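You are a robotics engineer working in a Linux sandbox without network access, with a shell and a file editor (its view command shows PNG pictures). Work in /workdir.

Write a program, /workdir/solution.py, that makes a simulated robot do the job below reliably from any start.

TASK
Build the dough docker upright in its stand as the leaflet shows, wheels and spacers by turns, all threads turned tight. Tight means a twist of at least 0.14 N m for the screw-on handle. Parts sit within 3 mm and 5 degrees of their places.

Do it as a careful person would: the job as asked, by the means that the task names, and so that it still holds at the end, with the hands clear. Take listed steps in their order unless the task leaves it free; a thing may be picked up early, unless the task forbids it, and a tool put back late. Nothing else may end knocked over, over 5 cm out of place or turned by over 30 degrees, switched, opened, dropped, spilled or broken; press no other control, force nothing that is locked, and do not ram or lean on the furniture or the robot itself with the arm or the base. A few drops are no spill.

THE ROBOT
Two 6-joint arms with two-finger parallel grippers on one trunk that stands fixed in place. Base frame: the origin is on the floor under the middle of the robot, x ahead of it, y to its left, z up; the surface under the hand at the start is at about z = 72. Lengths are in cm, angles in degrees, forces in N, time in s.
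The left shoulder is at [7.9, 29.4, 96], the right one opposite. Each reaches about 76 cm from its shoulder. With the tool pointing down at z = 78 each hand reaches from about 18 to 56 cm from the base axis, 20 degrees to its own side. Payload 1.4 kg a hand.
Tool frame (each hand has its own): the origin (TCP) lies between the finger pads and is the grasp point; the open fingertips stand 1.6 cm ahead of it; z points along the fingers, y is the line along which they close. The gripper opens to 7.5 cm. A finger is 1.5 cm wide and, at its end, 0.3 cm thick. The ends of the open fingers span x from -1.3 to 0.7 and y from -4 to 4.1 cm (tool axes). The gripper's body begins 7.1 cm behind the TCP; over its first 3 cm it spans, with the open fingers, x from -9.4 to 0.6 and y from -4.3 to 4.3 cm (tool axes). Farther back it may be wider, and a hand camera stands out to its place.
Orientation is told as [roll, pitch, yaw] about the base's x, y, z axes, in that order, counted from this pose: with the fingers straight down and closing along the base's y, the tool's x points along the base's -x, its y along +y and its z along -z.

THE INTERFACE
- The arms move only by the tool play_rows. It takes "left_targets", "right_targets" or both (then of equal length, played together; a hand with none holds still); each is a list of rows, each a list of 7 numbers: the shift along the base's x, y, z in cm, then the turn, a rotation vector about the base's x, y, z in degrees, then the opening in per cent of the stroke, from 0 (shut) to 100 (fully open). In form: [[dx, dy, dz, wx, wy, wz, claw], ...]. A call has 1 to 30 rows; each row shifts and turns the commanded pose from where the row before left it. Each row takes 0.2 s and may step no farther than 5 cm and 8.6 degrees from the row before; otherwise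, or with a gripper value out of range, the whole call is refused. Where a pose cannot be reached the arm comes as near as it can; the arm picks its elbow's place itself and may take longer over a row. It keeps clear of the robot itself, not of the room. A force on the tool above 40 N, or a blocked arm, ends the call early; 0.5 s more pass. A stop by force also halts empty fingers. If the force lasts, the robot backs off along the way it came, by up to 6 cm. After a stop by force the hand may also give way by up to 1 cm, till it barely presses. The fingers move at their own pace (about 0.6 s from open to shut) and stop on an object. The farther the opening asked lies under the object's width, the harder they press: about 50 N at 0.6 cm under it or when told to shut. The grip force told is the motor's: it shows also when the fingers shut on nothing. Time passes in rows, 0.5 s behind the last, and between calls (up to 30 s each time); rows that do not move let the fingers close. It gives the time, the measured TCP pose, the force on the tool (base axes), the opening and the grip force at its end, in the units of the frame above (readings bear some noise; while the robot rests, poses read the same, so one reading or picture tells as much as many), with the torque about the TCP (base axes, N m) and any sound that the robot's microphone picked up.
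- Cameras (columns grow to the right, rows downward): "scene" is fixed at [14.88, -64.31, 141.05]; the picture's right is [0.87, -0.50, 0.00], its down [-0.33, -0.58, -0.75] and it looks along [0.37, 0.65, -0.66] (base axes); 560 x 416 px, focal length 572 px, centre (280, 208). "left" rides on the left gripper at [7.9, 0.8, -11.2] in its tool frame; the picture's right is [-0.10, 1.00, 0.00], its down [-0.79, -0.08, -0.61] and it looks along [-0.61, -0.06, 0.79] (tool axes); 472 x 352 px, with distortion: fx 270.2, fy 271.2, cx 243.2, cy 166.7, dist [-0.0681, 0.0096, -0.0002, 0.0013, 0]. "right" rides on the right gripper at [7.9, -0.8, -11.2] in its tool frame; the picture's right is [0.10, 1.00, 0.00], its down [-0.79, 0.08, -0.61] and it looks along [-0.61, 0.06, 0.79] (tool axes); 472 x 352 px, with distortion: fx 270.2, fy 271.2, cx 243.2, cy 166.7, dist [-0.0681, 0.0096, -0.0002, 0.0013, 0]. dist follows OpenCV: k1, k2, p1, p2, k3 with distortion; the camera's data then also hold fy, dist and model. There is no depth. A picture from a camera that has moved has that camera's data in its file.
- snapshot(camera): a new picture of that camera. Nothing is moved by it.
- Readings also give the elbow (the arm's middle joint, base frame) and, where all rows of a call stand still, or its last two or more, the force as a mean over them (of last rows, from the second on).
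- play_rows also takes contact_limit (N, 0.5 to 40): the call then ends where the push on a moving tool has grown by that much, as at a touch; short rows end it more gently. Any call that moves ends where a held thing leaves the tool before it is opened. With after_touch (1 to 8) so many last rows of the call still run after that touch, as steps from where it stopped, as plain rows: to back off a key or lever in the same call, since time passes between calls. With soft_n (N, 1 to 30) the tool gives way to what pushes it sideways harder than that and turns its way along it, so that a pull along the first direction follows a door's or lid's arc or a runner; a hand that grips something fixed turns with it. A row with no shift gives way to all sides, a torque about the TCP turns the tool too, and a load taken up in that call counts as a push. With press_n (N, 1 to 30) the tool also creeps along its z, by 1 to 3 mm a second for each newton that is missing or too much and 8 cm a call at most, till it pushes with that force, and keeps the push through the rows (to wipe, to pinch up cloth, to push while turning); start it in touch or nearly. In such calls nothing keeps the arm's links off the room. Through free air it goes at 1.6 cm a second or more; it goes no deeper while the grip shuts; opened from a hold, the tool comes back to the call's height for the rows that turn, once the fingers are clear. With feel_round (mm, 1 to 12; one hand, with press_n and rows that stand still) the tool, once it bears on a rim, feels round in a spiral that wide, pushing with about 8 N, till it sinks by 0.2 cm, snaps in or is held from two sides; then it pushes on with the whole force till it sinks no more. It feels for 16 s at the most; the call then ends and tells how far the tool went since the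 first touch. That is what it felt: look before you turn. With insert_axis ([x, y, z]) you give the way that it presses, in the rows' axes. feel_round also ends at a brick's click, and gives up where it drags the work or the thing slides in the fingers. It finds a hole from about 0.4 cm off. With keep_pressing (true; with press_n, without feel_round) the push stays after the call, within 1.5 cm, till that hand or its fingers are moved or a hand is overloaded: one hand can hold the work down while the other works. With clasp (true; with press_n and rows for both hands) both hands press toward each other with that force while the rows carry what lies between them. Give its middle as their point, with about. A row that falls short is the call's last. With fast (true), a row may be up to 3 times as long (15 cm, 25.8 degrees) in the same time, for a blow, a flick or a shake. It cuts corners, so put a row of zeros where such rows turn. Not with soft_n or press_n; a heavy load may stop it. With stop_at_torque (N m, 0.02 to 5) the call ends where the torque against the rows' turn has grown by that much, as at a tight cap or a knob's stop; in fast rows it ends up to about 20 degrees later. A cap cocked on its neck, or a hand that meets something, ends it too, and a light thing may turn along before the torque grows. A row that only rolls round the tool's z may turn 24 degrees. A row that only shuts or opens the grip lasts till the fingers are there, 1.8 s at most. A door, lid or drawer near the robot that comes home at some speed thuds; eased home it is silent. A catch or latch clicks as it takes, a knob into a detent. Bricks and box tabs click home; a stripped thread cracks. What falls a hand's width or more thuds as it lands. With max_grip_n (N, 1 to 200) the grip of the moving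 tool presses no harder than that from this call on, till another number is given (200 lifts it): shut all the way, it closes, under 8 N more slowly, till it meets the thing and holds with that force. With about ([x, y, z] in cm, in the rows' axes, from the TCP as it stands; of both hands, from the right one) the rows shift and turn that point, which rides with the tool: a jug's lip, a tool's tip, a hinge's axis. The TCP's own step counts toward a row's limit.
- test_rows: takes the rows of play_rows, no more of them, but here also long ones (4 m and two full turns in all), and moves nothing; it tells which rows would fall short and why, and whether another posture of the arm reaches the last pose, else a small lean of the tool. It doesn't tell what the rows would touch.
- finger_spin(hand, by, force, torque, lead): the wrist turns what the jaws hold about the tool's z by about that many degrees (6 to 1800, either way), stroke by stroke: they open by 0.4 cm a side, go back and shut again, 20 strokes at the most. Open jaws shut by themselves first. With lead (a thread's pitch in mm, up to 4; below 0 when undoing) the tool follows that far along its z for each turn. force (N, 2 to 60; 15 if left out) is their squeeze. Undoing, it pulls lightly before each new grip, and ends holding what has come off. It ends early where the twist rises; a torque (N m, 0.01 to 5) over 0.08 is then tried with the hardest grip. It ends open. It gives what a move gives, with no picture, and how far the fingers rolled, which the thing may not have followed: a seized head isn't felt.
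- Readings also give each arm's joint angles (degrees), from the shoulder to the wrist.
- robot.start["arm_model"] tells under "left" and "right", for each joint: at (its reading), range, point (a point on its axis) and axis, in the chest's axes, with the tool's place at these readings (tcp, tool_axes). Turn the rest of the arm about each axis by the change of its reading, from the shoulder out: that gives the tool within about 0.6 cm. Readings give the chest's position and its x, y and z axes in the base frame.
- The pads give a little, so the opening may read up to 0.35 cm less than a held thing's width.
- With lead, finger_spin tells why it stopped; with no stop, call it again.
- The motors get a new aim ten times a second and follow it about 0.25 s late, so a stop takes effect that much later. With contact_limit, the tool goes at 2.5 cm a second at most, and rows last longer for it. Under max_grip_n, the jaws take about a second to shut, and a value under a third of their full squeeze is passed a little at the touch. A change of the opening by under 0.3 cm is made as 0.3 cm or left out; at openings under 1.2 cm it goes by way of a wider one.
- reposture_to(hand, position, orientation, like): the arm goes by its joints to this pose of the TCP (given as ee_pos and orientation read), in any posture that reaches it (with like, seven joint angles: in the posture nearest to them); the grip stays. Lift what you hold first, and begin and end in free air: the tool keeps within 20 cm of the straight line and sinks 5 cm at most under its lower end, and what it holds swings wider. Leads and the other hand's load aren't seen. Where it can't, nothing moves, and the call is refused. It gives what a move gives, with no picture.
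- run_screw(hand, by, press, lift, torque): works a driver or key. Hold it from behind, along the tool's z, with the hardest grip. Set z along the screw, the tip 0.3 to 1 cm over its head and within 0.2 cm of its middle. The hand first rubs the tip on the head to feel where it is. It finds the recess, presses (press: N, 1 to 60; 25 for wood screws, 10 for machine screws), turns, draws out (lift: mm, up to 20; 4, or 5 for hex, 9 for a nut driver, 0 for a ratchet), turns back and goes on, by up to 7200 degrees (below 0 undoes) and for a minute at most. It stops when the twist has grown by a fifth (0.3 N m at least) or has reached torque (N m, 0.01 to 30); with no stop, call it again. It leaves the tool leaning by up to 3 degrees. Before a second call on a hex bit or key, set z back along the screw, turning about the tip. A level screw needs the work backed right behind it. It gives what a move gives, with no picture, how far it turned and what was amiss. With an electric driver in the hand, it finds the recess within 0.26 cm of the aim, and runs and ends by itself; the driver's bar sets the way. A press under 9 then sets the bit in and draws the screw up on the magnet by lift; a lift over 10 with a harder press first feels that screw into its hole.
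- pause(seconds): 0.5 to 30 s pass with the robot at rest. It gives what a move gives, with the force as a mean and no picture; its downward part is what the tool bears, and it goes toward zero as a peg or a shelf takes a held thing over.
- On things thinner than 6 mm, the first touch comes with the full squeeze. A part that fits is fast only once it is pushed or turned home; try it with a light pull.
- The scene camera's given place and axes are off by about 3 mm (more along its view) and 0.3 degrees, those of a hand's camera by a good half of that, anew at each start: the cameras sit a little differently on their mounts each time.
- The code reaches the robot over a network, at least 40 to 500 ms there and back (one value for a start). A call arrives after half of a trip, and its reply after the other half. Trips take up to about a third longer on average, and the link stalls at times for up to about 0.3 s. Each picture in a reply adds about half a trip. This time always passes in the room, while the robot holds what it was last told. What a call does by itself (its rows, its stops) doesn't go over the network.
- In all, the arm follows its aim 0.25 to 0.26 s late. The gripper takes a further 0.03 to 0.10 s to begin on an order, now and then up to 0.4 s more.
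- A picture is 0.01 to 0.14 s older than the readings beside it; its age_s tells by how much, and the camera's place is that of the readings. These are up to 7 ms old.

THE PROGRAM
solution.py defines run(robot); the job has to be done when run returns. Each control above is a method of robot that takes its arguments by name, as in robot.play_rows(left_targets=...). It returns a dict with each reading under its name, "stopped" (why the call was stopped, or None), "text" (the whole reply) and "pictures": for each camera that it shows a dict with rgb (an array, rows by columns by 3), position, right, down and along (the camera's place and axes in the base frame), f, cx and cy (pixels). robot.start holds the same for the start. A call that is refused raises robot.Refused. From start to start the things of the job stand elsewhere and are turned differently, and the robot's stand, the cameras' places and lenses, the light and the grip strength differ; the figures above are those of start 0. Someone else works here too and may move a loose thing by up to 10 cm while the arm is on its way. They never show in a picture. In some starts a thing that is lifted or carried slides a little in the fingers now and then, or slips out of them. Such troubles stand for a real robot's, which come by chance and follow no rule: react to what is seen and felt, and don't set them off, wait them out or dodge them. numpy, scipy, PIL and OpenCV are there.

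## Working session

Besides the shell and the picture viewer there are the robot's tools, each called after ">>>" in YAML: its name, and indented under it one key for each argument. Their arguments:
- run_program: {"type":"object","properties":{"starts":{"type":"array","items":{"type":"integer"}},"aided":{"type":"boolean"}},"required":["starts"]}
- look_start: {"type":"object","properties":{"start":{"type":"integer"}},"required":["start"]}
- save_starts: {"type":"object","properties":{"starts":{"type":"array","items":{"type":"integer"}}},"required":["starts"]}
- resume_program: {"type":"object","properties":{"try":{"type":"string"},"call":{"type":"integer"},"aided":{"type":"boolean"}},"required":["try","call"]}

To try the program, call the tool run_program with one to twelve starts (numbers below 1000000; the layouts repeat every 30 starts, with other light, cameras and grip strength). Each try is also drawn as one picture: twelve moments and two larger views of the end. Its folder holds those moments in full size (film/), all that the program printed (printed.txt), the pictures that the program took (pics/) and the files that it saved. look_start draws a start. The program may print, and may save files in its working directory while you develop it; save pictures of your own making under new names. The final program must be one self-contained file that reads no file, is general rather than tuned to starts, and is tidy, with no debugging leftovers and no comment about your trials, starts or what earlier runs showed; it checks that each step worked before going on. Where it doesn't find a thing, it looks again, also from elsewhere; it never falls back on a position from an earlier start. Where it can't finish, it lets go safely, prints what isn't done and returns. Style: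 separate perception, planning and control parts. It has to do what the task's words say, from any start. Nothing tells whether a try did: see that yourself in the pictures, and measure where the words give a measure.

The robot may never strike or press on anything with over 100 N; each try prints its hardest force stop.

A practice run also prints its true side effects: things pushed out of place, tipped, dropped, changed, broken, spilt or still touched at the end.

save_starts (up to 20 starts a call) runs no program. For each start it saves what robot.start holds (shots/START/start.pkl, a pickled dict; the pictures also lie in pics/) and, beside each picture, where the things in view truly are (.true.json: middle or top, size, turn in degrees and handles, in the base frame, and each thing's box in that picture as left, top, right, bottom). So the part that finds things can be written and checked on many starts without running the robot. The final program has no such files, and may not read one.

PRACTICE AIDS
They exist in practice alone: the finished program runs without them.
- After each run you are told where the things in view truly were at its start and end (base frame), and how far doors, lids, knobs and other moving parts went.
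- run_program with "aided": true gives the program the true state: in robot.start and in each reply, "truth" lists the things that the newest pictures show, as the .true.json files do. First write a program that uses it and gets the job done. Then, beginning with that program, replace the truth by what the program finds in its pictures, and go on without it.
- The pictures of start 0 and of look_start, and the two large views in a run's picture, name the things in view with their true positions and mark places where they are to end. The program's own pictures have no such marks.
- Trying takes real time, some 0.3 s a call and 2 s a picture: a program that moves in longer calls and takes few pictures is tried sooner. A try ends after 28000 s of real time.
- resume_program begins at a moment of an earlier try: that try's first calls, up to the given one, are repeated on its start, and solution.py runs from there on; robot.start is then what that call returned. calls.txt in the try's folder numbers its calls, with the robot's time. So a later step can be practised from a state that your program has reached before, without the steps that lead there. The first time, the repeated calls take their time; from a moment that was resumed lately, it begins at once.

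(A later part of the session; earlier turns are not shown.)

```bash
cd /workdir && cat src/m_fitting.py src/j_mover.py src/k_scout.py
```

```text
# ======================================================================================
# The job, part 3: fitting a held part, watched from the side by the other hand's camera.
# ======================================================================================

class Fitting:
    """One part, in one hand, on its way to its seat."""

    HOVER, CAUGHT = 0.35, 0.27

    def __init__(self, scout, hand, name):
        self.scout, self.mover, self.eyes = scout, scout.mover, scout.finder.eyes
        self.rig, self.planner, self.belief = scout.rig, scout.planner, scout.belief
        self.hand, self.name, self.model = hand, name, self.belief.models[name]
        self.seat, self.axes = SEATS[self.model], None

    def foot(self):
        """The end of the part that goes in first, in tool axes."""
        return self.belief.values[self.name] @ self.seat.foot

    def offset(self):
        """Where that end is, seen from the seat's entry."""
        return (inverse(self.planner.entry(self.seat)) @ self.belief.place(self.hand) @ self.foot())[:3, 3]

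    def tool_at(self, rise):
        """The tool's pose that has the part in line with its seat, so far over the entry."""
        entry, foot = self.planner.entry(self.seat), self.foot()
        angle = heading(entry[:3, :3].T @ self.axes @ foot[:3, 0])
        return entry @ shift(z=rise) @ turn(z=self.seat.key * round(angle / self.seat.key)) @ inverse(foot)

    def present(self):
        """Carry the part over its seat, make sure of where that is, and post the other camera."""
        for _ in range(3):
            tools, costs = self.planner.deliveries(self.hand, inverse(self.belief.values[self.name])[None], self.seat)
            for k in np.argsort(costs[0])[:min(4, np.isfinite(costs).sum())]:
                self.axes = tools[0, k, :3, :3]
                if self.mover.go(self.hand, self.tool_at(3.0 + self.model.slide)):
                    break
            else:
                raise Misheld(f'the {self.model.kind} cannot be brought to its seat as it is held')
            self.belief.shake(self.name, [0.05, 0.02, 0.05, 0.3, 1, 0.3])
            aimed = self.planner.entry(self.seat)[:3, 3]
            picture = self.eyes.snap(self.hand)
            self.eyes.sight(picture, self.name)
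            if not self.eyes.sight(picture, self.seat.base).seen:
                self.find_seat()
            if np.linalg.norm(self.planner.entry(self.seat)[:3, 3] - aimed) < 2:
                if self.post_watcher():
                    return
                self.find_seat()
        raise Setback(f'the {self.model.kind} and its seat cannot be seen together')

    def find_seat(self):
        self.scout.look_at(other(self.hand), self.belief.spot('stand', [0, 0, 5]), 34, 40)

    def sweep(self):
        """Poses that the holding tool will pass through."""
        return [self.tool_at(0), self.tool_at(-self.seat.depth)]

    def post_watcher(self):
        """Set the other hand's camera so that it looks across the holding fingers. Tells whether it sees both parts."""
        watcher, seat, tool = other(self.hand), self.seat, self.belief.place(self.hand)
        self.rig.preset_fingers(watcher, STROKE)
        avoid = [block for joints in self.rig.kinematics[self.hand].solve(self.sweep()) if np.isfinite(joints).all()
                 for block in self.planner.arm_blocks(self.hand, joints)]
        for across, distance in ((95, 1.0), (70, 1.2), (120, 1.4)):
            toward = heading(tool[:3, 2] - tool[:3, 0]) + side_of(self.hand) * across
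            entry = self.planner.entry(seat)[:3, 3]
            views = self.planner.viewpoints(watcher, entry, seat.distance * distance, seat.dip, toward, avoid)
            if self.mover.visit(watcher, views):
                picture = self.eyes.snap(watcher)
                base, part = (self.eyes.sight(picture, name) for name in (seat.base, self.name))
                if base.gone or base.seen and part.seen:
                    return base.seen
        return False

    def watch(self, both=True):
        """Look from the side, and from behind. Tells whether the part was seen."""
        if both:
            return self.name in self.eyes.look_twice((other(self.hand), self.hand), self.name, self.seat.base)
        return self.name in self.eyes.look(other(self.hand), self.name, self.seat.base)

    def keep_in_sight(self, both=True):
        if not self.watch(both) and not self.watch():
            self.give_up('is lost from sight')

    def touched(self):
        """Allow for what the two parts may have done to each other."""
        self.belief.shake(self.name, [0.03, 0.03, 0.03, 0.3, 1, 0.3])
        if self.seat.base == 'spindle':
            self.belief.loosen('spindle', [0, 0, 0, 0.3, 0.3, 0.3])

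    def is_caught(self):
        return self.offset()[2] < -self.CAUGHT and np.linalg.norm(self.offset()[:2]) < 0.6

    def align(self):
        """Hover over the entry, so that lowering by the shoulder leads into it."""
        self.mover.straight(self.hand, self.tool_at(self.HOVER + 0.15))
        for attempt in range(7):
            entry = self.planner.entry(self.seat)[:3, 3]
            sinking = self.rig.point_slopes(self.hand, entry)[:, 1]
            foot = carry(self.belief.place(self.hand), self.foot()[:3, 3])
            target = entry + sinking / sinking[2] * np.clip(foot[2] - entry[2], self.HOVER - 0.1, self.HOVER + 0.1)
            if attempt > 1 and np.linalg.norm((foot - target)[:2]) < 0.09:
                return
            self.rig.trim(self.hand, self.foot()[:3, 3], target, 0.07)
            self.keep_in_sight()

    def engage(self):
        """Get the part a little way into or onto its seat."""
        for _ in range(4):
            self.align()
            self.rig.lower(self.hand, self.foot()[:3, 3], self.offset()[2] + 0.75)
            self.touched()
            self.watch()
            if self.is_caught():
                return
            self.mover.straight(self.hand, self.tool_at(1.0))
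            self.touched()
            self.watch()
        self.give_up('does not go onto its seat')

    def push(self, depth):
        """Go on to this depth. Where the part hangs, it is eased back and centred."""
        for _ in range(3):
            self.mover.straight(self.hand, self.tool_at(-depth), free=False, pace=0.6)
            self.touched()
            self.watch(both=False)
            if self.offset()[2] < 0.7 - depth:
                return True
            self.mover.straight(self.hand, self.tool_at(self.offset()[2] + 0.3), free=False)
            self.touched()
            self.watch()
        return False

    def give_up(self, reason):
        self.mover.straight(self.hand, self.tool_at(3.0 + self.model.slide), free=False, pace=1.0)
        raise Setback(f'the {self.model.kind} {reason}')


class Socketing(Fitting):
    """The spindle's square foot has next to no play in the stand, and no chamfer.

    It is leant so that one corner dips into the socket, slid until that corner meets the socket's, and stood
    upright as it sinks.
    """

    LEAN, CAUGHT = 14.0, 0.45
    CORNERS = lift(rectangle(2, 2), 0)

    def leaning(self, corner, gap, depth, lean=LEAN, twist=0.0):
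        """The tool's pose that has the foot's corner so far from the socket's two walls, and so deep."""
        entry = self.planner.entry(self.seat)
        low = pose(corner * (SOCKET / 2 - gap) - depth * UP, rotation(unit(np.cross(UP, corner)) * lean))
        return entry @ low @ turn(z=twist) @ shift(*(-corner * GRIP / 2)) @ inverse(entry) @ self.tool_at(0)

    def awkwardness(self, corner):
        joints = self.rig.kinematics[self.hand].solve([self.leaning(corner, 0.7, depth) for depth in (-1, 1)])
        strain = self.planner.strain(self.hand, joints).max()
        if np.isinf(strain):
            return strain
        return strain + FAR - self.planner.body_room(self.hand, joints, self.planner.obstacles(self.hand)).min()

    def steer(self, corner, gap, depth, tries):
        """Bring the low corner there. Gives by how much it is then seen to be off."""
        point = carry(inverse(self.tool_at(0)) @ self.planner.entry(self.seat), corner * GRIP / 2)
        self.rig.trim(self.hand, point, carry(self.leaning(corner, gap, depth), point), 0.2, 0.06, tries)
        if gap < 0:
            self.touched()
        self.keep_in_sight(both=False)
        return np.linalg.norm(self.belief.spot(self.hand, point) - carry(self.leaning(corner, gap, depth), point))

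    def enter(self, corner, twist):
        for depth in (-2.0, -0.5):
            self.mover.straight(self.hand, self.leaning(corner, 0.7, depth, twist=twist))
            self.keep_in_sight(both=depth < -1)
        if self.steer(corner, 0.65, -0.05, 3) > 0.6 or self.steer(corner, 0.6, 0.15, 2) > 0.6:
            return
        self.steer(corner, -0.15, 0.32, 1)
        self.steer(corner, -0.4, 0.45, 1)
        stages = zip((0.7, 0.9, 1.1, 1.2, 1.3, 1.4), self.LEAN * np.array([1, 0.85, 0.65, 0.45, 0.25, 0]))
        tools = [self.leaning(corner, -0.3, depth, lean, twist) for depth, lean in stages]
        self.rig.follow(self.hand, self.rig.kinematics[self.hand].solve(tools), free=False, pace=0.4)
        self.touched()
        self.watch(both=False)

    def corners(self):
        """The corners by which the foot may well be leant, the best first."""
        costs = [self.awkwardness(corner) for corner in self.CORNERS]
        return [self.CORNERS[k] for k in np.argsort(costs) if costs[k] < min(min(costs) + 1, FAR + 3)]

    def sweep(self):
        return super().sweep() + [self.leaning(corner, 0.0, 1.0) for corner in self.corners()[:1]]

    def engage(self):
        """After a miss it goes by another corner, trusts the foot's turn less, and turns it a little either way."""
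        for corner, twist in zip(itertools.cycle(self.corners()), (0, 0, 3.5, -3.5, 7, -7)):
            self.enter(corner, twist)
            if self.is_caught():
                return
            self.mover.straight(self.hand, self.tool_at(2.0))
            self.touched()
            self.belief.loosen(self.name, [0, 0, 0, 0, 0, 2.5])
        self.give_up('does not go into the stand')


class Screwing:
    """Turns the engaged handle in quarter turns about the spindle, with a new grip for each."""

    PITCH = 0.125
    STIFF, RISING, TIGHT = 0.17, 0.25, 0.45

    def __init__(self, fitting):
        self.rig, self.belief, self.eyes, self.hand = fitting.rig, fitting.belief, fitting.eyes, fitting.hand
        self.axis, self.first = self.belief.place('spindle'), self.belief.place(self.hand)
        self.hold = inverse(self.first) @ self.axis @ self.on_axis()
        self.feed, self.strokes = 0.0, 0

    def on_axis(self):
        """The handle's pose in the spindle's axes, brought in line with the thread."""
        mouth = self.belief.relative('handle', 'spindle')[0] @ MOUTH
        return shift(z=mouth[2, 3]) @ turn(z=heading(mouth[:3, 0])) @ inverse(MOUTH)

    def reckon(self):
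        """Enter the handle anew: held about as at first, on a spindle that may have been pushed with its stand."""
        self.belief.put('handle', self.hold, [0.4, 0.1, 0.1, 3, 2, 2], self.hand)
        self.eyes.unsettle('stand')
        self.eyes.unsettle('spindle')
        self.belief.assume('handle', 'spindle', self.on_axis(), [99, 0.05, 0.05, 99, 0.7, 0.7])

    def angle(self):
        return rotation_vector(inverse(self.axis) @ self.belief.place(self.hand) @ inverse(self.first) @ self.axis)[2]

    def swing_to(self, end, press=0.0, **options):
        start = self.angle()
        angles = np.linspace(start, end, 2 + int(abs(end - start) / 6.2))[1:]
        sunk = self.axis @ shift(z=-self.feed - press)
        tools = [sunk @ turn(z=angle) @ inverse(self.axis) @ self.first for angle in angles]
        return self.rig.follow(self.hand, self.rig.kinematics[self.hand].solve(tools), **options)

    def regrip(self, angle):
        self.rig.set_fingers(self.hand, 5.5)
        self.swing_to(angle)
        if not self.rig.grip(self.hand, HANDLE.width):
            raise Dropped('the handle is no longer on the spindle')

    def creep(self):
        """Turn on in small steps, and tell whether the twist grows to well over what counts as tight."""
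        for angle in self.angle() - 1.5 * np.arange(1, 11):
            self.swing_to(angle, 0.05, free=False)
            if self.rig.twist(self.hand) > self.TIGHT:
                return True
        return False

    def tighten(self, strokes):
        """Tells whether the handle came tight within so many strokes.

        Once the twist rises it creeps, as a fast stroke would drag the stand round.
        """
        stiff = False
        for _ in range(strokes):
            for _ in range(3):
                if stiff and self.creep():
                    return True
                through = (self.angle() < -QUARTER
                           or self.swing_to(-QUARTER, 0.05, free=False, stop_at_torque=self.RISING))
                stiff = not through or self.rig.twist(self.hand) > self.STIFF
                if through:
                    break
            self.strokes += 1
            self.feed = min(self.feed + self.PITCH / 4, TIP - SHOULDER - 0.45)
            self.regrip(0.0)
        return False

    def undo(self):
        self.swing_to(0.0, free=False)
        for _ in range(self.strokes + 1):
            self.regrip(-QUARTER)
            self.feed = max(self.feed - self.PITCH / 4, 0.0)
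            self.swing_to(0.0, free=False)


# ======================================================================================
# Control, part 2: planned moves.
# ======================================================================================

class Mover:
    """Moves the arms along the planner's paths."""

    def __init__(self, rig, planner):
        self.rig, self.planner, self.belief = rig, planner, rig.belief

    def visit(self, hand, postures):
        """Go to the first of these postures that has a free path. Where the arm shies from the body, plan anew."""
        for goal in itertools.islice(postures, 5):
            for _ in range(2):
                path = self.planner.path(hand, goal) if np.isfinite(goal).all() else None
                if path is None:
                    break
                if self.rig.follow(hand, path):
                    return True
                if self.rig.stopped != OUT_OF_REACH:
                    return False
        return False

    def go(self, hand, tool):
        """Go to a pose of the tool. An idle arm that is in the way makes room first."""
        goal, idle = self.rig.kinematics[hand].solve(tool), other(hand)
        if np.isnan(goal).any():
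            return False
        below = self.rig.kinematics[hand].solve(shift(z=-APPROACH) @ tool)
        postures = np.array([goal, np.where(np.isnan(below), goal, below)])
        room = self.planner.clearance(hand, postures, self.planner.arm_blocks(idle)).min()
        if room > 2.5 and self.visit(hand, [goal]):
            return True
        if not self.planner.held_by(idle):
            self.park(idle, wide=True)
        return self.visit(hand, [goal])

    def straight(self, hand, tool, **options):
        return self.rig.follow(hand, self.planner.line(hand, tool), **options)

    def rise(self, hand, height):
        return self.straight(hand, shift(z=height) @ self.belief.place(hand))

    def draw_back(self, hand, opening):
        """Open the fingers and take them back, along their length, from what was between them."""
        self.rig.set_fingers(hand, min(opening, STROKE))
        return self.straight(hand, self.belief.place(hand) @ shift(z=-7))

    def park(self, hand, wide=False):
        """Take a hand up and to its own side, out of the other one's way."""
        x, y, z = grid(*([20, 23], [46, 50]) if wide else ([24, 27, 30], [33, 38, 43]), [101, 103, 98])
        axes = tool_axes(np.full(len(x), side_of(hand) * (50 if wide else 5)), 5)
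        tools = poses(np.column_stack([x, side_of(hand) * y, z]), axes)
        if np.linalg.norm(tools[:, :3, 3] - self.belief.spot(hand), axis=1).min() < 1:
            return True
        costs = np.abs(y - (50 if wide else 35)) / 10 + np.abs(z - 101) / 4
        return self.visit(hand, self.planner.free_postures(hand, tools, costs))


# ======================================================================================
# The job, part 1: looking round.
# ======================================================================================

class Scout:
    """Takes the cameras to where they can see the things that are wanted."""

    LOOKOUTS = [(26, 14, -30, 0), (26, 29, 0, 0), (28, 34, 12, 6)]
    HEIGHT = 100.5
    UNKNOWN_AIR = box(200, 300, TABLE, TABLE + BOARD_HEIGHT + TIP + 1).moved(shift(x=118))

    def __init__(self, mover, finder):
        self.mover, self.finder = mover, finder
        self.rig, self.planner, self.belief = mover.rig, mover.planner, mover.belief

    def review(self, camera):
        seen = self.finder.review(camera)
        self.planner.keep_out = self.far_wall() if 'holder' in self.belief.models else [self.UNKNOWN_AIR]
        return seen

    def far_wall(self):
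        """The leaflet stands behind the parts and leans back; the arms stay in front of where it may be."""
        middle = self.belief.spot('holder')
        spots = [self.belief.spot(name) for name, model in self.belief.models.items() if model is not BOARD]
        foot = max([middle[0] + 17] + [x + 7 for x, y, _ in spots if y < middle[1] + 45])
        return [box(20, 60, -10, 30).moved(shift(foot, middle[1] + 12, TABLE) @ turn(y=25) @ shift(x=10))]

    def from_lookouts(self, hand):
        """Yields after each picture."""
        for x, y, yaw, tilt in self.LOOKOUTS:
            self.rig.preset_fingers(hand, STROKE)
            if self.mover.go(hand, pose([x, side_of(hand) * y, self.HEIGHT], tool_axes(side_of(hand) * yaw, tilt))):
                yield self.review(hand)

    def look_at(self, hand, point, distance, dip=62, toward=None):
        self.rig.preset_fingers(hand, STROKE)
        there = self.mover.visit(hand, self.planner.viewpoints(hand, np.asarray(point, float), distance, dip, toward))
        return self.review(hand) if there else set()

    def survey(self):
        """Rise over all that may stand on the table, find out how each arm truly stands, and find the things."""
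        self.planner.keep_out = [self.UNKNOWN_AIR]
        for hand in HANDS:
            self.mover.rise(hand, max(0.0, self.HEIGHT - self.belief.spot(hand)[2]))
        for hand in HANDS:
            self.mover.park(hand)
        for hand in reversed(HANDS):
            list(self.from_lookouts(hand))
            self.mover.park(hand)
        for model in (STAND, SPINDLE):
            self.hunt(model)
        for hand in HANDS:
            self.look_at(hand, self.belief.spot('stand'), 30, 50)
            self.look_at(hand, self.belief.spot('stand') + [2, 28 * side_of(hand), 0], 38)
            self.mover.park(hand)
        self.hunt(BOARD, 2, needed=False)

    def views(self, model):
        """Take pictures from one place after another, where the thing was last first. Yields after each."""
        idle = [hand for hand in HANDS if not self.planner.held_by(hand)]
        last = self.finder.last_seen.pop(model, None)
        lead = 1 if (model is WHEEL if last is None else last[1] > 0) else -1
        idle.sort(key=lambda hand: -lead * side_of(hand))
        for hand in idle if last is not None else ():
            yield self.look_at(hand, last, 32)
            self.mover.park(hand)
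        for hand in idle:
            yield from self.from_lookouts(hand)
            self.mover.park(hand)
        yield self.review('scene')
        for hand in idle:
            for y, x in zip(*grid([28, 46, 8], [29, 43, 57])):
                yield self.look_at(hand, [x, side_of(hand) * y, TABLE], 25)
            self.mover.park(hand)

    def hunt(self, model, count=1, needed=True):
        """Look round until so many things of a kind are known."""
        views = self.views(model)
        while len(self.belief.known(model)) < count:
            if next(views, None) is None:
                if needed:
                    raise Setback(f'no {model.kind} was found')
                return
```

```bash
cd /workdir && cat src/g_finder.py src/g_eyes.py
```

```text
# ======================================================================================
# Perception, part 5: finding things whose places are not known.
# ======================================================================================

class Patch:
    """How a kind of thing looks from above: a patch at some height that stands out by a tint or by its roughness."""

    AREA = (12.0, 72.0), (-64.0, 62.0)

    def __init__(self, tint, height, outline, band, cell, period=0, turns=1, hole=None, least=0.15):
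        self.tint, self.height, self.cell, self.least = tint, height, cell, least
        self.reach = np.linalg.norm(outline, axis=1).max()
        self.angles = np.arange(turns) * period / turns
        self.kernels = []
        half = int((self.reach + band) / cell) + 1

        def filled(points):
            corners = np.int32(np.round((points[:, ::-1] / cell + half) * 16))
            return cv2.fillConvexPoly(np.zeros((2 * half + 1,) * 2, np.float32), corners, 1, shift=4)

        for angle in self.angles:
            inside = filled(outline @ spins(UP, angle)[:2, :2].T)
            outside = np.float32(ndimage.distance_transform_edt(1 - inside) * cell <= band) - inside
            if hole is not None:
                inside, outside = inside - filled(hole), outside / outside.sum() + filled(hole) / filled(hole).sum()
            self.kernels.append((inside / inside.sum(), outside / outside.sum()))

    def candidates(self, picture, camera, clear, most):
        """The points and headings at which a picture looks most like this patch, best first."""
        x, y = np.meshgrid(*(np.arange(low, high, self.cell) for low, high in self.AREA), indexing='ij')
        points = np.stack([x, y, np.full(x.shape, self.height)], axis=-1)
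        local = carry(inverse(camera), points)
        u, v = np.float32(np.moveaxis(picture.project(local), -1, 0))
        known = cv2.remap(clear, u, v, cv2.INTER_NEAREST) * np.float32(unit(local)[..., 2] > 0.55)
        values = cv2.remap(picture.tinted(self.tint) if self.tint else picture.rough(), u, v, cv2.INTER_LINEAR) * known
        scores = []
        for kernels in self.kernels:
            shares = [cv2.filter2D(known, -1, kernel, borderType=cv2.BORDER_CONSTANT) for kernel in kernels]
            inside, outside = (cv2.filter2D(values, -1, kernel, borderType=cv2.BORDER_CONSTANT) / (share + 1e-4)
                               for kernel, share in zip(kernels, shares))
            scores.append((inside - outside) * np.sqrt(np.clip(np.minimum(*shares) - 0.3, 0, 1) / 0.7))
        best, turns = np.max(scores, axis=0), np.argmax(scores, axis=0)
        found = peaks(best, int(min(1.5 * self.reach, 6) / self.cell), self.least)
        return [(points[at], self.angles[turns[at]]) for at in sorted(found, key=lambda at: -best[at])[:most]]


class Finder:
    """Looks through pictures for the things of the job, and enters those whose edges fit into the belief."""

    COUNT = {STAND: 1, BOARD: 2, SPINDLE: 1, WHEEL: 5, SPACER: 4, HANDLE: 1}
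    PATCHES = {STAND: Patch('blue', TABLE + 1.2, rectangle(16, 12), 1.5, 0.4, 180, 30),
               BOARD: Patch('slate', TABLE + 1, rectangle(32, 27), 1.5, 0.5, 180, 45),
               SPINDLE: Patch('yellow', TABLE + 6, circle(1.3), 1.2, 0.25, least=0.08),
               WHEEL: Patch('white', TABLE + 2.5, circle(1.6), 1.2, 0.15, hole=circle(0.4)),
               SPACER: Patch('red', TABLE + 1.6, circle(1.2), 0.8, 0.2),
               HANDLE: Patch('yellow', TABLE + 2.6, rectangle(5.9, 2.5), 1.0, 0.25, 180, 18, least=0.08)}
    SPIKES = Patch(None, TABLE + 1.7, circle(2.5), 1.5, 0.2, least=0.05)
    TURNS = {STAND: ([0], 4), BOARD: ([0, 90], 3), SPINDLE: ([0, 30, 60], 8), WHEEL: ([0, 18], 6), SPACER: ([0], 0.1),
             HANDLE: ([0, 180], 6)}
    SURE = {STAND: 0.7, BOARD: 0.87, SPINDLE: 0.62, WHEEL: 0.57, SPACER: 0.7, HANDLE: 0.72}

    def __init__(self, eyes):
        self.eyes, self.belief = eyes, eyes.belief
        self.wanted, self.last_seen = dict(self.COUNT), {}

    def missing(self, model):
        return max(0, self.wanted[model] - len(self.belief.known(model)))

    def lose(self, name):
        self.last_seen[self.belief.models[name]] = np.append(self.belief.spot(name)[:2], TABLE + BOARD_HEIGHT)
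        self.belief.forget(name)

    def ways_to_lie(self, model, point):
        """The height, the slope and the doubt about both with which a thing may rest near a point."""
        flat = [0.04, 0.3]
        if model in (STAND, BOARD, SPINDLE):
            return [(TABLE + BOARD_HEIGHT * (model is SPINDLE), np.eye(3), flat)]
        beyond, outward = board_edge(self.belief, point)
        reach, middle, ways = np.linalg.norm(model.skin[:, :2], axis=1).max(), TABLE + model.height / 2, []
        if self.missing(BOARD) and beyond > reach:
            return [(middle + BOARD_HEIGHT / 2, np.eye(3), [0.5, 8])]
        if beyond < 0.8:
            ways.append((middle + BOARD_HEIGHT, np.eye(3), flat))
        if beyond > model.width / 2 - 0.8:
            ways.append((middle, np.eye(3), flat))
        if -0.8 < beyond < reach + 0.8:
            ways += [(middle + 0.7, rotation(np.cross(UP, outward) * slope), [0.3, 8]) for slope in (12, 25, 42)]
        return ways

    def suppose(self, picture, name, model, place, doubt):
        """Enter a thing as lying where the picture shows it, at a known height and slope."""
        belief, (height, slope), spin = self.belief, doubt, self.TURNS[model][1]
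        side = 0.4 + 0.08 * self.PATCHES[model].reach + 0.6 * (model is SPINDLE)
        as_seen = inverse(belief.place(picture.camera)) @ place
        belief.put(name, as_seen, [side, side, 0.01, 10, 10, spin], picture.camera, model)
        along = place[:3, :3].T @ unit(place[:3, 3] - belief.spot(picture.camera))
        belief.loosen(name, np.pad(np.outer(along, along) * 9, (0, 3)))
        belief.attach(name, None)
        belief.assume(name, None, place, [99, 99, height, slope, slope, 99])
        if model is SPINDLE:
            belief.put('holder', np.eye(4), [0.01] * 6, name, HOLDER)
            belief.attach('holder', None)

    def examine(self, picture, model, point, angle):
        """Try the ways in which a thing may lie at a candidate point, and keep the best if it fits."""
        belief, eye = self.belief, self.belief.spot(picture.camera)
        names = [model.kind] if self.COUNT[model] == 1 else [f'{model.kind} {k}' for k in range(self.COUNT[model])]
        name = next(name for name in names if name not in belief.models)
        before, trials = belief.saved(), []
        for (height, slope, doubt), spin in itertools.product(self.ways_to_lie(model, point), self.TURNS[model][0]):
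            shown = height + {WHEEL: 0.9, SPACER: 0.1, HANDLE: 0.4}.get(model, point[2] - height)
            middle = eye + (point - eye) * (shown - eye[2]) / (point[2] - eye[2])
            place = pose([*middle[:2], height], slope) @ turn(z=angle + spin) @ shift(x=0.7 * (model is HANDLE))
            self.suppose(picture, name, model, place, doubt)
            match = self.eyes.match(picture, name)
            if match.outline.share > (0.3 if model in (SPINDLE, BOARD) else 0.5) and match.outline.length > 50:
                belief.correct(match.slopes, match.prior, match.nudge, match.covariance)
                trials.append((match.score - 0.005 * doubt[1], belief.saved()))
            belief.restore(before)
        score, after = max(trials, key=lambda trial: trial[0], default=(0, None))
        if score >= self.SURE[model]:
            belief.restore(after)

    def is_taken(self, model, point):
        """Whether a thing that is known already lies at or under this point."""
        belief = self.belief
        rivals = [name for name, kind in belief.models.items()
                  if (kind is BOARD) == (model is BOARD) and model is not STAND and belief.parents[name] is None]
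        return any(block.moved(belief.place(name)).distance(np.append(point[:2], belief.spot(name)[2] + 0.1)) < 0.3
                   for name in rivals for block in belief.models[name].blocks)

    def search(self, picture, model):
        """Enter the missing things of one kind that a picture shows. On white, only its spikes give a wheel away."""
        if self.missing(model):
            view = picture, self.belief.place(picture.camera), self.eyes.clear_pixels(picture)
            candidates = self.PATCHES[model].candidates(*view, self.wanted[model] + 3)
            if model is WHEEL:
                spiky = self.SPIKES.candidates(*view, 5)
                candidates += [(point + UP * WHEEL_HEIGHT / 2, angle) for point, angle in spiky]
            for point, angle in candidates:
                if self.missing(model) and not self.is_taken(model, point):
                    self.examine(picture, model, point, angle)

    def find_stand(self, picture):
        """Sight the stand, or find it anew. It keeps its place in the belief until it is seen elsewhere."""
        if 'stand' in self.belief.models and self.eyes.sight(picture, 'stand').seen:
            return True
        before = self.belief.saved()
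        self.belief.forget('stand')
        self.search(picture, STAND)
        if self.missing(STAND):
            self.belief.restore(before)
            return False
        return True

    def check_ends(self, picture):
        """From afar the handle's two ends look alike. Its ferrule goes to the end at which it fits clearly better."""
        belief, before, trials = self.belief, self.belief.saved(), []
        for move in (np.eye(4), shift(x=-FERRULE) @ turn(z=180)):
            belief.displace('handle', move)
            belief.loosen('handle', [0.3, 0.2, 0.1, 2, 2, 3])
            match = self.eyes.match(picture, 'handle')
            trials.append((match.score if match.outline.share > 0.7 else np.nan, belief.saved()))
            belief.restore(before)
        (kept, _), (turned, after) = trials
        if turned > max(kept, 0.6) + 0.06:
            belief.restore(after)

    def drop_doubles(self):
        """A ring that was first put down for the wrong place may have been entered once more."""
        belief = self.belief
        loose = [name for name in belief.known(WHEEL) + belief.known(SPACER) if belief.parents[name] is None]
        for first, second in itertools.combinations(loose, 2):
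            if np.linalg.norm(belief.spot(first) - belief.spot(second)) < 0.9:
                belief.forget(second)

    def review(self, camera):
        """Take a picture and bring all things up to date by it. The stand shows first how the camera is tilted."""
        belief, picture = self.belief, self.eyes.snap(camera)
        if self.eyes.rig.openings.get(camera, 0) > STROKE - 0.1:
            self.eyes.sight(picture, camera)
        seen = {'stand'} if self.find_stand(picture) else set()
        if self.missing(STAND) or belief.doubt(picture.camera, 'stand')[3:].max() > 1.2:
            return seen
        if self.belief.known(HANDLE) and belief.parents['handle'] is None:
            self.check_ends(picture)
        for model in list(self.COUNT)[1:]:
            for name in [name for name, kind in belief.models.items() if kind.kind == model.kind]:
                sighting = self.eyes.sight(picture, name)
                if sighting.seen:
                    seen.add(name)
                elif sighting.gone and model is not SPINDLE and belief.parents[name] is None:
                    self.lose(name)
            known = set(self.belief.known(model))
            self.search(picture, model)
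            seen |= set(self.belief.known(model)) - known
        self.drop_doubles()
        self.note_holder()
        return seen & set(belief.models)

    def note_holder(self):
        """The holder keeps the spindle square to its board, which shows the turn better. That board has a peg, too."""
        belief = self.belief
        if not belief.known(SPINDLE) or belief.parents['spindle'] is not None:
            return
        for board in belief.known(BOARD):
            place = belief.relative('spindle', board)[0]
            in_holder = np.linalg.norm(belief.spot('spindle') - belief.spot('holder')) < 1.5
            if in_holder and BOARD.blocks[0].distance(place[:3, 3]) < 1:
                belief.assume('spindle', board, place @ turn(z=-wrap(heading(place[:3, 0]), 90)), [99] * 5 + [0.3])
                belief.put('peg', shift(*(-np.sign(place[1, 3]) * PEG_ON_BOARD), BOARD_HEIGHT), [0.01] * 6, board, PEG)


# ======================================================================================
# Perception, part 4: keeping track of things.
# ======================================================================================

Sighting = collections.namedtuple('Sighting', 'seen gone moved')


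def board_edge(belief, point):
    """How far a point lies outside the nearest board (below 0: on it), and the direction away from it."""
    found = [(np.inf, UP)]
    for board in map(belief.place, belief.known(BOARD)):
        local = carry(inverse(board), point)[:2]
        beyond = np.abs(local) - BOARD.blocks[0].half[:2]
        found.append((beyond.max(), board[:3, beyond.argmax()] * np.sign(local[beyond.argmax()])))
    return min(found, key=lambda entry: entry[0])


class Eyes:
    """Takes pictures and lays the things that the belief knows on them."""

    ENOUGH, GOOD, SHORTEST = 0.5, 0.75, 40
    UNREST = {'stand': [0.6, 0.6, 0, 0, 0, 3], 'board': [0.6, 0.6, 0, 0, 0, 2],
              'spindle': [0.05, 0.05, 0.05, 1.5, 1.5, 0], 'handle': [0.8, 0.8, 0.3, 6, 6, 8],
              'wheel': [0.8, 0.8, 0.3, 6, 6, 5], 'spacer': [0.8, 0.8, 0.3, 8, 8, 0]}

    def __init__(self, rig):
        self.rig, self.belief = rig, rig.belief
        for camera, data in rig.robot.start['pictures'].items():
            place = pose(data['position'], square_up(np.transpose([data['right'], data['down'], data['along']])))
            if camera in HANDS:
                mount = inverse(self.belief.place(camera)) @ place
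                self.belief.put(camera + ' camera', mount, [0.15, 0.15, 0.25, 0.2, 0.2, 0.2], camera)
            else:
                self.belief.put(camera + ' camera', place, [0.3, 0.3, 0.8, 0.35, 0.35, 0.35])

    def snap(self, camera):
        return Picture(camera + ' camera', self.rig.robot.snapshot(camera=camera)['pictures'][camera])

    def blockers(self, picture, name=None):
        """What may stand between the camera and a thing."""
        belief, blockers = self.belief, []
        back = inverse(belief.place(picture.camera))
        for hand in HANDS:
            model = gripper_at(hand, self.rig.openings[hand])
            own = picture.camera == hand + ' camera'
            margin = 0.12 if own or belief.parents.get(name) == hand else 0.5
            blockers.append((model.fingers + model.body[:1 if own else 4], back @ belief.place(hand), margin))
        for thing, model in belief.models.items():
            if thing != name and model is not BOARD:
                blockers.append((model.shape.solids, back @ belief.place(thing), 0.04))
        return blockers

    def clear_pixels(self, picture):
        """1 where no gripper is in the way, else 0."""
        clear = np.ones(picture.rgb.shape[:2], np.float32)
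        for solids, place, _ in self.blockers(picture)[:2]:
            for corners in (carry(place, solid.corners) for solid in solids):
                if corners[:, 2].min() > 1:
                    cv2.fillConvexPoly(clear, cv2.convexHull(np.int32(picture.project(corners))), 0)
        return cv2.erode(clear, np.ones((5, 5)))

    @staticmethod
    def flaws(outline, place, spin):
        """The covariance by which a thing may seem to lie off its place, as neither shapes nor pictures are exact."""
        middle = outline.points.mean(0) if outline.length else np.zeros(3)
        size = np.linalg.norm(outline.pixels.std(0)) if outline.length else 0
        sight = carry(place, middle)
        axes = place[:3, :3].T @ swing(UP, sight)
        spread = np.linalg.norm(sight) * np.array([0.001, 0.001, max(0.003, 0.15 / (size + 1))])
        flaws = np.diag(np.square([0, 0, 0, 0.2, 0.2, 0.2]))
        flaws[:3, :3] = axes @ np.diag(np.square(spread)) @ axes.T
        return adjoint(shift(*middle)) @ flaws @ adjoint(shift(*middle)).T + np.diag(np.square([0, 0, 0, 0, 0, spin]))

    def is_on_board(self, name):
        belief = self.belief
        return belief.parents[name] is None and board_edge(belief, belief.spot(name))[0] < -1

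    def match(self, picture, name):
        belief = self.belief
        place, slopes = belief.relative(name, picture.camera)
        if name in HANDS:
            shape, blockers = OPEN_FINGERTIPS, ()
        else:
            model, blockers = belief.models[name], self.blockers(picture, name)
            shape = model.shape if self.is_on_board(name) else model.shape_astray
        flaws = self.flaws(Outline(picture, shape, place, blockers), place, 8 * (name == 'spindle'))
        match = Match(picture, shape, place, slopes @ belief.covariance @ slopes.T + flaws, blockers)
        match.slopes = slopes
        return match

    def unsettle(self, name):
        """Allow that a thing has been pushed, or has slid in the fingers."""
        if self.belief.parents[name] in HANDS:
            self.belief.shake(name, [0.5, 0.15, 0.5, 3, 8, 3])
        else:
            self.belief.loosen(name, self.UNREST[self.belief.models[name].kind])

    def rematch(self, picture, name, match):
        """Where a thing fits poorly, see whether it has moved. The held spindle may have slid far down."""
        belief = self.belief
        before = after = belief.saved()
        bar, shortest = max(match.score, self.ENOUGH) + 0.08, 0.7 * match.outline.length
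        for slide in np.arange(0, 5.5, 1.3) if name == 'spindle' and belief.parents[name] in HANDS else [0]:
            belief.displace(name, shift(z=-slide))
            self.unsettle(name)
            trial = self.match(picture, name)
            if trial.score > bar and trial.outline.length > shortest:
                match, bar, after = trial, trial.score, belief.saved()
            belief.restore(before)
        belief.restore(after)
        return match

    def sight(self, picture, name, settled=False):
        """Refine the belief by one thing in one picture, if it is seen there."""
        belief = self.belief
        match = first = self.match(picture, name)
        if match.outline.length < (Match.SHORTEST if name in HANDS else self.SHORTEST):
            return Sighting(False, False, False)
        if match.score < self.GOOD and name not in HANDS and not settled:
            match = self.rematch(picture, name, match)
        seen = match.support >= self.ENOUGH and match.surprise < 30
        if seen:
            belief.correct(match.slopes, match.prior, match.nudge, match.covariance)
        in_view = match.outline.share > (0.3 if belief.models.get(name) is BOARD else 0.75)
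        return Sighting(seen, in_view and match.support < 0.42, match is not first)

    def look(self, camera, *names):
        """Take a picture and sight these things in it. Tells which were seen."""
        picture = self.snap(camera)
        return {name for name in names if self.sight(picture, name).seen}

    def look_twice(self, cameras, *names):
        """The same from two sides. If the second picture shows that a thing has moved, the first is read anew."""
        belief, (first, second) = self.belief, map(self.snap, cameras)
        before = belief.saved()
        seen = {name for name in names if self.sight(first, name).seen}
        sightings = {name: self.sight(second, name) for name in names}
        moved = [name for name in seen if sightings[name].moved]
        if moved:
            belief.restore(before)
            for name in moved:
                self.unsettle(name)
            for picture, name in itertools.product((first, second), names):
                self.sight(picture, name, settled=picture is second and name in seen)
        return seen | {name for name in names if sightings[name].seen}
```

```bash
cd /workdir && cat src/e_models.py src/i_control.py; cat mk.sh ed.py x4.py
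```

```text
# ======================================================================================
# Perception, part 2: what the things and the grippers look like.
# ======================================================================================

TABLE = 72.0
BOARD_HEIGHT = 1.0
SOCKET_TOP, SOCKET_FLOOR = 5.2, 1.2
SOCKET_DEPTH = SOCKET_TOP - SOCKET_FLOOR
SOCKET, GRIP = 2.5, 2.4
SEAT, SHOULDER, TIP = 7.4, 20.5, 21.75
HANDLE_LENGTH = 7.4
FERRULE = 1.45
MOUTH = shift(x=HANDLE_LENGTH / 2) @ turn(y=-90)
WHEEL_HEIGHT, SPACER_HEIGHT = 1.8, 1.0
PEG_ON_BOARD = np.array([5.0, 6.2])


class Model:
    """A kind of thing: its shape for the eyes, its blocks for the planner, and the width by which it is held.

    shape_astray: its shape away from the boards, where what lies behind a white thing may be brighter still.
    gaps: how far from its sides the open fingers may pass, the best first.
    rest: the height of its origin over the ground. slide: how far it may slide down in the fingers and still be held.
    """

    def __init__(self, kind, shape, blocks=(), height=0.0, width=0.0, gaps=(0.9, 0.5)):
        self.kind, self.shape, self.blocks = kind, shape, list(blocks)
        self.height, self.width, self.gaps = height, width, gaps
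        self.rest, self.slide = (0.0, 2.5) if kind == 'spindle' else (height / 2, 0.0)
        self.shape_astray = shape.untinted() if kind == 'wheel' else shape
        self.skin = shape.points[np.unique(np.round(shape.points / 0.8), axis=0, return_index=True)[1]]


def stand_model():
    solids = [prism(rectangle(16, 12), 0, SOCKET_FLOOR, 'blue'), prism(rectangle(4.3, 4.3), SOCKET_FLOOR, SOCKET_TOP)]
    shape = Shape(solids, [(rectangle(SOCKET, SOCKET), shift(z=SOCKET_TOP))], spacing=0.25)
    return Model('stand', shape, [box(16, 12, 0, SOCKET_FLOOR), box(4.3, 4.3, 0, SOCKET_TOP)])


def board_model():
    shape = Shape([prism(rectangle(32, 27), 0, BOARD_HEIGHT, 'slate', creases=False)], spacing=0.4)
    return Model('board', shape, [box(32, 27, -2, BOARD_HEIGHT)])


def bore(half):
    return [(circle(0.54), turn(x=flip) @ shift(z=half)) for flip in (0, 180)]


def wheel_model():
    half = WHEEL_HEIGHT / 2
    spike = stack([(circle(0.27, 8), 1.47), (circle(0.16, 8), 2.73)], 'white', creases=False)
    spikes = [spike.moved(turn(z=18 * k) @ shift(z=-0.505 * (-1) ** k) @ turn(y=90)) for k in range(20)]
    shape = Shape([prism(circle(1.52), -half, half, 'white'), *spikes], bore(half), spacing=0.2)
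    return Model('wheel', shape, [drum(2.75, -half, half)], WHEEL_HEIGHT, 5.4)


def spacer_model():
    half = SPACER_HEIGHT / 2
    shape = Shape([prism(circle(1.2), -half, half, 'red')], bore(half))
    return Model('spacer', shape, [drum(1.2, -half, half)], SPACER_HEIGHT, 2.4)


def stack_top(count):
    return SEAT + sum(ring.height for ring in RINGS[:count])


def wooden_grip(bottom, top):
    end, side = rectangle(GRIP - 0.3, GRIP - 0.3, 0.1), rectangle(GRIP, GRIP, 0.25)
    return stack([(end, bottom), (side, bottom + 0.15), (side, top - 0.15), (end, top)], 'wood', creases=False)


def spindle_model(count):
    """The spindle with so many rings on it."""
    top = stack_top(count)
    layers = [(circle(0.375), SHOULDER - 0.1), (circle(0.375), TIP - 0.07), (circle(0.29), TIP + 0.07)]
    thread = stack(layers, creases=False)
    solids = [wooden_grip(0, SEAT - 0.4), prism(circle(1.15), SEAT - 0.4, SEAT), thread]
    solids += [prism(circle(0.5), top, SHOULDER)] if top < SHOULDER - 0.3 else []
    for k, ring in enumerate(RINGS[:count]):
        radius, material = (1.2, 'red') if ring is SPACER else (1.52, None)
        solids.append(prism(circle(radius), stack_top(k), stack_top(k + 1), material))
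    blocks = [box(GRIP, GRIP, 0, SEAT), drum(0.8, SEAT, TIP)] + [drum(2.75, SEAT, top)] * (count > 0)
    return Model('spindle', Shape(solids), blocks, TIP, 1.0, [2.0])


def handle_model():
    """The handle as it lies, with x toward its mouth."""
    solids = [wooden_grip(FERRULE, HANDLE_LENGTH), prism(circle(1.12), 0, FERRULE)]
    shape = Shape([solid.moved(MOUTH) for solid in solids], [(circle(0.43), MOUTH @ turn(x=180))])
    return Model('handle', shape, [box(HANDLE_LENGTH, GRIP, -GRIP / 2, GRIP / 2)], GRIP, GRIP)


def holder_model():
    return Model('holder', Shape([prism(rectangle(3.6, 3.6), 0, 2.5, 'dark')], spacing=0.3), [box(3.8, 3.8, 0, 2.6)])


def peg_model():
    return Model('peg', Shape([prism(circle(0.3, 8), 0, 1)]), [drum(0.6, 0, 1.3)])


STAND, BOARD, WHEEL, SPACER = stand_model(), board_model(), wheel_model(), spacer_model()
RINGS = [WHEEL, SPACER] * 4 + [WHEEL]
SPINDLE, HANDLE, HOLDER, PEG = spindle_model(0), handle_model(), holder_model(), peg_model()


def loft(*layers):
    """The convex body spanned by rectangles, each given as z, least and most x, least and most y."""
    return Solid([[x, y, z] for z, x0, x1, y0, y1 in layers for x in (x0, x1) for y in (y0, y1)], creases=False)


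class Gripper:
    """The gripper of one hand at one opening, in tool axes. CORNER is the lowest point of tilted fingers.

    margins: how far the robot keeps each point of body_skin from its own body.
    """

    FINGER = [loft((1.6, -0.57, 0.54, 0.03, 0.29), (0.4, -1.67, 0.54, 0.03, 0.5), (-1.0, -2.6, 0.54, 0.03, 0.76)),
              loft((-1.0, -2.6, 0.54, 0, 0.76), (-3.2, -4.3, 0.65, 0, 1.5), (-5.4, -4.3, 0.65, 0, 2.5)),
              loft((-3.2, -4.3, -4, 0, 1.5), (-5.2, -9.4, -4, 0, 2.4), (-7.2, -9.4, 0.65, 0, 2.5),
                   (-5.4, -4, 0.65, 0, 2.5))]
    CORNER = np.array([0.54, 0.0, 1.6])

    def __init__(self, hand, opening):
        y = 0.8 if hand == 'left' else -0.8
        sides = [pose([0, side * opening / 2, 0], np.diag([1, side, 1])) for side in (1, -1)]
        self.fingers = [solid.moved(side) for solid in self.FINGER for side in sides]
        self.body = [loft((-5.7, -9.4, 0.6, -4, 4), (-7.1, -9.4, 0.6, -4.6, 4.6), (-10.1, -9.4, 0.6, -4.6, 4.6)),
                     prism(circle(3.0, 12) + [-4.4, 0], -19, -10),
                     loft((-11.3, -2, 8, y - 0.7, y + 0.7), (-14, -2, 8, y - 0.7, y + 0.7)),
                     loft((-10.6, 7, 10.6, y - 1.3, y + 1.3), (-14.2, 7, 10.6, y - 1.3, y + 1.3))]
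        self.finger_skin = np.vstack([solid.skin(0.7 if k < 2 else 1.8) for k, solid in enumerate(self.fingers)])
        skins = [solid.skin(1.6) for solid in self.body]
        self.body_skin, self.margins = np.vstack(skins), np.repeat([2.0, 1.0, 1.0, 0.0], [len(skin) for skin in skins])
        self.blocks = [box(5, opening + 2, -4, 1.6).moved(shift(x=-1.8)),
                       box(10, max(opening + 5, 9.2), -10.1, -4).moved(shift(x=-4.4)),
                       drum(3.2, -19, -10).moved(shift(x=-4.4)), box(12, 2.6, -14.2, -10.6).moved(shift(4.6, y))]


@functools.lru_cache(maxsize=None)
def gripper(hand, quarters):
    return Gripper(hand, quarters / 4)


def gripper_at(hand, opening):
    return gripper(hand, round(4 * opening))


OPEN_FINGERTIPS = Shape(gripper_at('left', STROKE).fingers[:2], spacing=0.12, above=-0.9)


# ======================================================================================
# Control, part 1: moving the arms to true poses, in spite of their friction.
# ======================================================================================

OUT_OF_REACH = 'out of reach'


class Failure(Exception):
    """The job cannot be finished."""


class Setback(Failure):
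    """A step did not work out. It may be tried again."""


class Misheld(Setback):
    """A thing has to be taken anew."""


class Dropped(Setback):
    """A thing has left the fingers."""


def tool_reading(reading, hand):
    axes = Rotation.from_euler('xyz', reading[hand + '_orientation'], degrees=True).as_matrix() @ FINGERS_DOWN
    return pose(reading[hand + '_ee_pos'], axes)


class Rig:
    """The robot's calls. It keeps the commanded poses and tells the belief of each reading."""

    BAND = np.array([0.3, 0.95, 0.48, 0.42, 0.47, 0.34])
    TRIPLES = [1, 3, 4], [1, 2, 4], [0, 1, 4], [0, 1, 2]

    def __init__(self, robot):
        self.robot, self.reading = robot, dict(robot.start)
        chest = robot.start['chest position']
        self.kinematics = {hand: Kinematics(robot.start['arm_model'][hand], chest) for hand in HANDS}
        self.aim = {hand: tool_reading(robot.start, hand) for hand in HANDS}
        self.belief = Belief(self.kinematics, {hand: self.kinematics[hand].solve(self.aim[hand]) for hand in HANDS})
        self.openings = {hand: robot.start[hand + '_width'] for hand in HANDS}
        self.claw = {hand: 100.0 for hand in HANDS}
        self.sag = {hand: np.zeros(6) for hand in HANDS}
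        self.bands = {hand: self.BAND.copy() for hand in HANDS}
        self.grips, self.stopped, self.adrift = {}, '', set(HANDS)

    def take_in(self, reply, moved=None, travel=0.0):
        self.reading = reply
        for hand in HANDS:
            self.openings[hand] = reply[hand + '_width']
            joints = self.kinematics[hand].solve(tool_reading(reply, hand))
            if np.isnan(joints).any():
                joints = np.array(reply[hand + '_joint angles'])[JOINTS]
            self.belief.moved(hand, joints, travel if hand == moved else 0.0)

    def check_grips(self):
        for hand, width in self.grips.items():
            if self.openings[hand] < width / 2:
                del self.grips[hand]
                raise Dropped(f'a part slipped out of the {hand} hand')

    def anchor(self, hand):
        """Command the pose that is read. At first, and after a row that fell short, the commanded pose is not known."""
        position, orientation = self.reading[hand + '_ee_pos'], self.reading[hand + '_orientation']
        joints = self.reading[hand + '_joint angles']
        with contextlib.suppress(self.robot.Refused):
            reply = self.robot.reposture_to(hand=hand, position=position, orientation=orientation, like=joints)
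            self.aim[hand] = tool_reading(self.reading, hand)
            self.adrift.discard(hand)
            self.take_in(reply)

    def play(self, hand, aims, pace=4.5, travel=0.0, **options):
        """Command these tool poses, as the motors read them. Tells whether all were played."""
        stations = [self.aim[hand]]
        for aim in aims:
            stations += poses_between(stations[-1], aim, pace, 8.3)
        for first in range(0, len(stations) - 1, 30):
            part = stations[first:first + 31]
            rows = [[*map(float, step_between(a, b)), self.claw[hand]] for a, b in zip(part, part[1:])]
            reply = self.robot.play_rows(**{hand + '_targets': rows}, **options)
            self.take_in(reply, hand, travel)
            self.aim[hand] = part[-1]
            self.stopped = reply['stopped'] or (OUT_OF_REACH if 'as far as the arm can' in reply['text'] else '')
            if self.stopped == OUT_OF_REACH:
                self.adrift.add(hand)
            if self.stopped:
                self.aim[hand] = tool_reading(reply, hand)
                if hand in self.grips:
                    self.take_in(self.robot.play_rows(**{hand + '_targets': [[0.0] * 7] * 4}))
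            self.check_grips()
            if self.stopped:
                return False
        return True

    def twist(self, hand):
        return self.reading[hand + '_wrist_torque'][2]

    def lag(self, hand):
        return np.nan_to_num(self.kinematics[hand].solve(self.aim[hand]) - self.belief.joints[hand])

    def band(self, hand, joints):
        """By how much each joint trails its command as it slides. The shoulder's grows with its load."""
        out = self.kinematics[hand].forward(joints)[:2, 3] - self.kinematics[hand].points[0][:2]
        return self.bands[hand] * [1, np.linalg.norm(out) / 50, 1, 1, 1, 1]

    def follow(self, hand, postures, free=True, **options):
        """Go through true postures. Each joint's command leads by what its friction takes."""
        goals = np.reshape(postures, (-1, 6)) - self.belief.joint_error(hand)
        if not len(goals) or np.isnan(goals).any():
            self.stopped = OUT_OF_REACH
            return False
        if hand in self.adrift:
            self.anchor(hand)
        sag, lead, run, commands = self.sag[hand], self.lag(hand), np.zeros(6), []
        steps = np.diff([self.belief.joints[hand], *goals], axis=0)
        for goal, step in zip(goals, steps):
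            run = np.where(run * step >= 0, run + step, step)
            side, band = np.sign(run), self.band(hand, goal)
            starting = sag + side * np.maximum(side * (lead - sag), 0.85 * band)
            lead = np.where(np.abs(run) > 0.5, sag + side * band, np.where(np.abs(run) > 0.05, starting, lead))
            commands.append(goal + lead)
        aims = self.kinematics[hand].forward(np.array(commands))
        done = self.play(hand, aims, travel=np.abs(steps).sum(0), **options)
        if done and free and hand not in self.adrift:
            miss = np.clip(goals[-1] - self.belief.joints[hand], -1, 1) * (np.abs(run) > 0.5)
            self.sag[hand] = np.clip(sag + 0.3 * miss, -1, 1)
            self.bands[hand] = np.clip(self.bands[hand] + 0.1 * miss * side, 0.15, 1.5)
        return done

    def point_slopes(self, hand, point):
        """How a point in base axes that rides on the tool moves for one degree of each joint."""
        return (adjoint(shift(*-point)) @ self.kinematics[hand].screws(self.belief.true_joints(hand)))[:3]

    def trim(self, hand, point, target, tolerance, height=0.15, tries=4):
        """Bring a point of the tool to a target with three joints, the finest that can move it every way."""
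        for _ in range(tries):
            here = carry(self.belief.place(hand), point)
            miss = target - here
            if np.linalg.norm(miss[:2]) < tolerance and abs(miss[2]) < height:
                return
            slopes, step = self.point_slopes(hand, here), np.zeros(6)
            joints = max(self.TRIPLES, key=lambda three: min(np.linalg.norm(slopes[:, three], -2), 0.13))
            step[joints] = np.clip(np.linalg.solve(slopes[:, joints], miss), -6, 6)
            reach = np.abs(step) * np.linalg.norm(slopes, axis=0)
            step[reach < 0.6 * np.where(np.arange(6) == 1, height, tolerance)] = 0
            if not self.follow(hand, self.belief.true_joints(hand) + step):
                return

    def lower(self, hand, point, depth):
        """Lower a point of the tool by the shoulder alone, while friction holds the other joints."""
        start, step = self.belief.true_joints(hand), np.zeros(6)
        step[1] = -depth / self.point_slopes(hand, carry(self.belief.place(hand), point))[2, 1]
        self.follow(hand, between(start, start + step, 0.4), free=False)

    def preset_fingers(self, hand, opening):
        """Have the fingers go to this opening with the hand's next move."""
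        self.grips.pop(hand, None)
        self.claw[hand] = float(np.clip(100 * opening / STROKE, 0, 100))

    def set_fingers(self, hand, opening):
        self.preset_fingers(hand, opening)
        self.play(hand, [self.aim[hand]])

    def grip(self, hand, width):
        """Shut the fingers. Tells whether they hold something of this width; from then on the grip is watched."""
        self.set_fingers(hand, 0)
        if abs(self.openings[hand] + 0.08 - width) < 0.25 + 0.08 * width:
            self.grips[hand] = width
        return hand in self.grips
#!/bin/sh
# usage: mk.sh [state.pkl] [extra.py] -> solution.py = sources + devkit
cd /workdir; (cat src/*.py devkit.py
if [ -n "$1" ]; then python3 -c "import base64,zlib,sys;print('STATE=pickle.loads(zlib.decompress(base64.b64decode(%r)))'%base64.b64encode(zlib.compress(open('$1','rb').read())))"; else echo STATE=None; fi
if [ -n "$2" ]; then cat $2; fi) > solution.py; python3 -c "import ast;ast.parse(open('solution.py').read())"
def sub(f,a,b):
    import glob
    f=glob.glob('/workdir/src/'+f+'*')[0]; s=open(f).read(); assert s.count(a)==1,(f,a,s.count(a)); open(f,'w').write(s.replace(a,b))
def cut(f,a,b,new):
    """replace from the start of a up to the start of b"""
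    import glob
    f=glob.glob('/workdir/src/'+f+'*')[0]; s=open(f).read(); assert s.count(a)==1,(f,a,s.count(a)); i=s.index(a); j=s.index(b,i+1) if b else len(s); open(f,'w').write(s[:i]+new+s[j:])
# practice only: open the fingers at chosen moments to exercise the recovery
DROPPED=set()
def drop(rig,hand,key):
    if key in DROPPED: return
    DROPPED.add(key); say('TEST DROP',key,rig.belief.spot(hand))
    rig.robot.play_rows(**{hand+'_targets':[[0.0]*6+[min(100.0,100*(rig.openings[hand]+1.0)/STROKE)]]})
    rig.play(hand,[rig.aim[hand]]*4)
JOB=[]
before(_Job,'persist',lambda self,m:JOB.append(self))
_lift=Picker.lift_clear
def lift_clear(self,hand,name):
    n=len(JOB[-1].parts)
    if n in(11,10,9) and ('lift',n) not in DROPPED:
        self.mover.rise(hand,2.0 if n==11 else 3.5); drop(self.rig,hand,('lift',n))
    return _lift(self,hand,name)
Picker.lift_clear=lift_clear
_present=Fitting.present
def present(self):
    n=len(JOB[-1].parts)
    if n in(8,7) and ('carry',n) not in DROPPED:
        self.mover.rise(self.hand,7); drop(self.rig,self.hand,('carry',n))
    return _present(self)
Fitting.present=present
```

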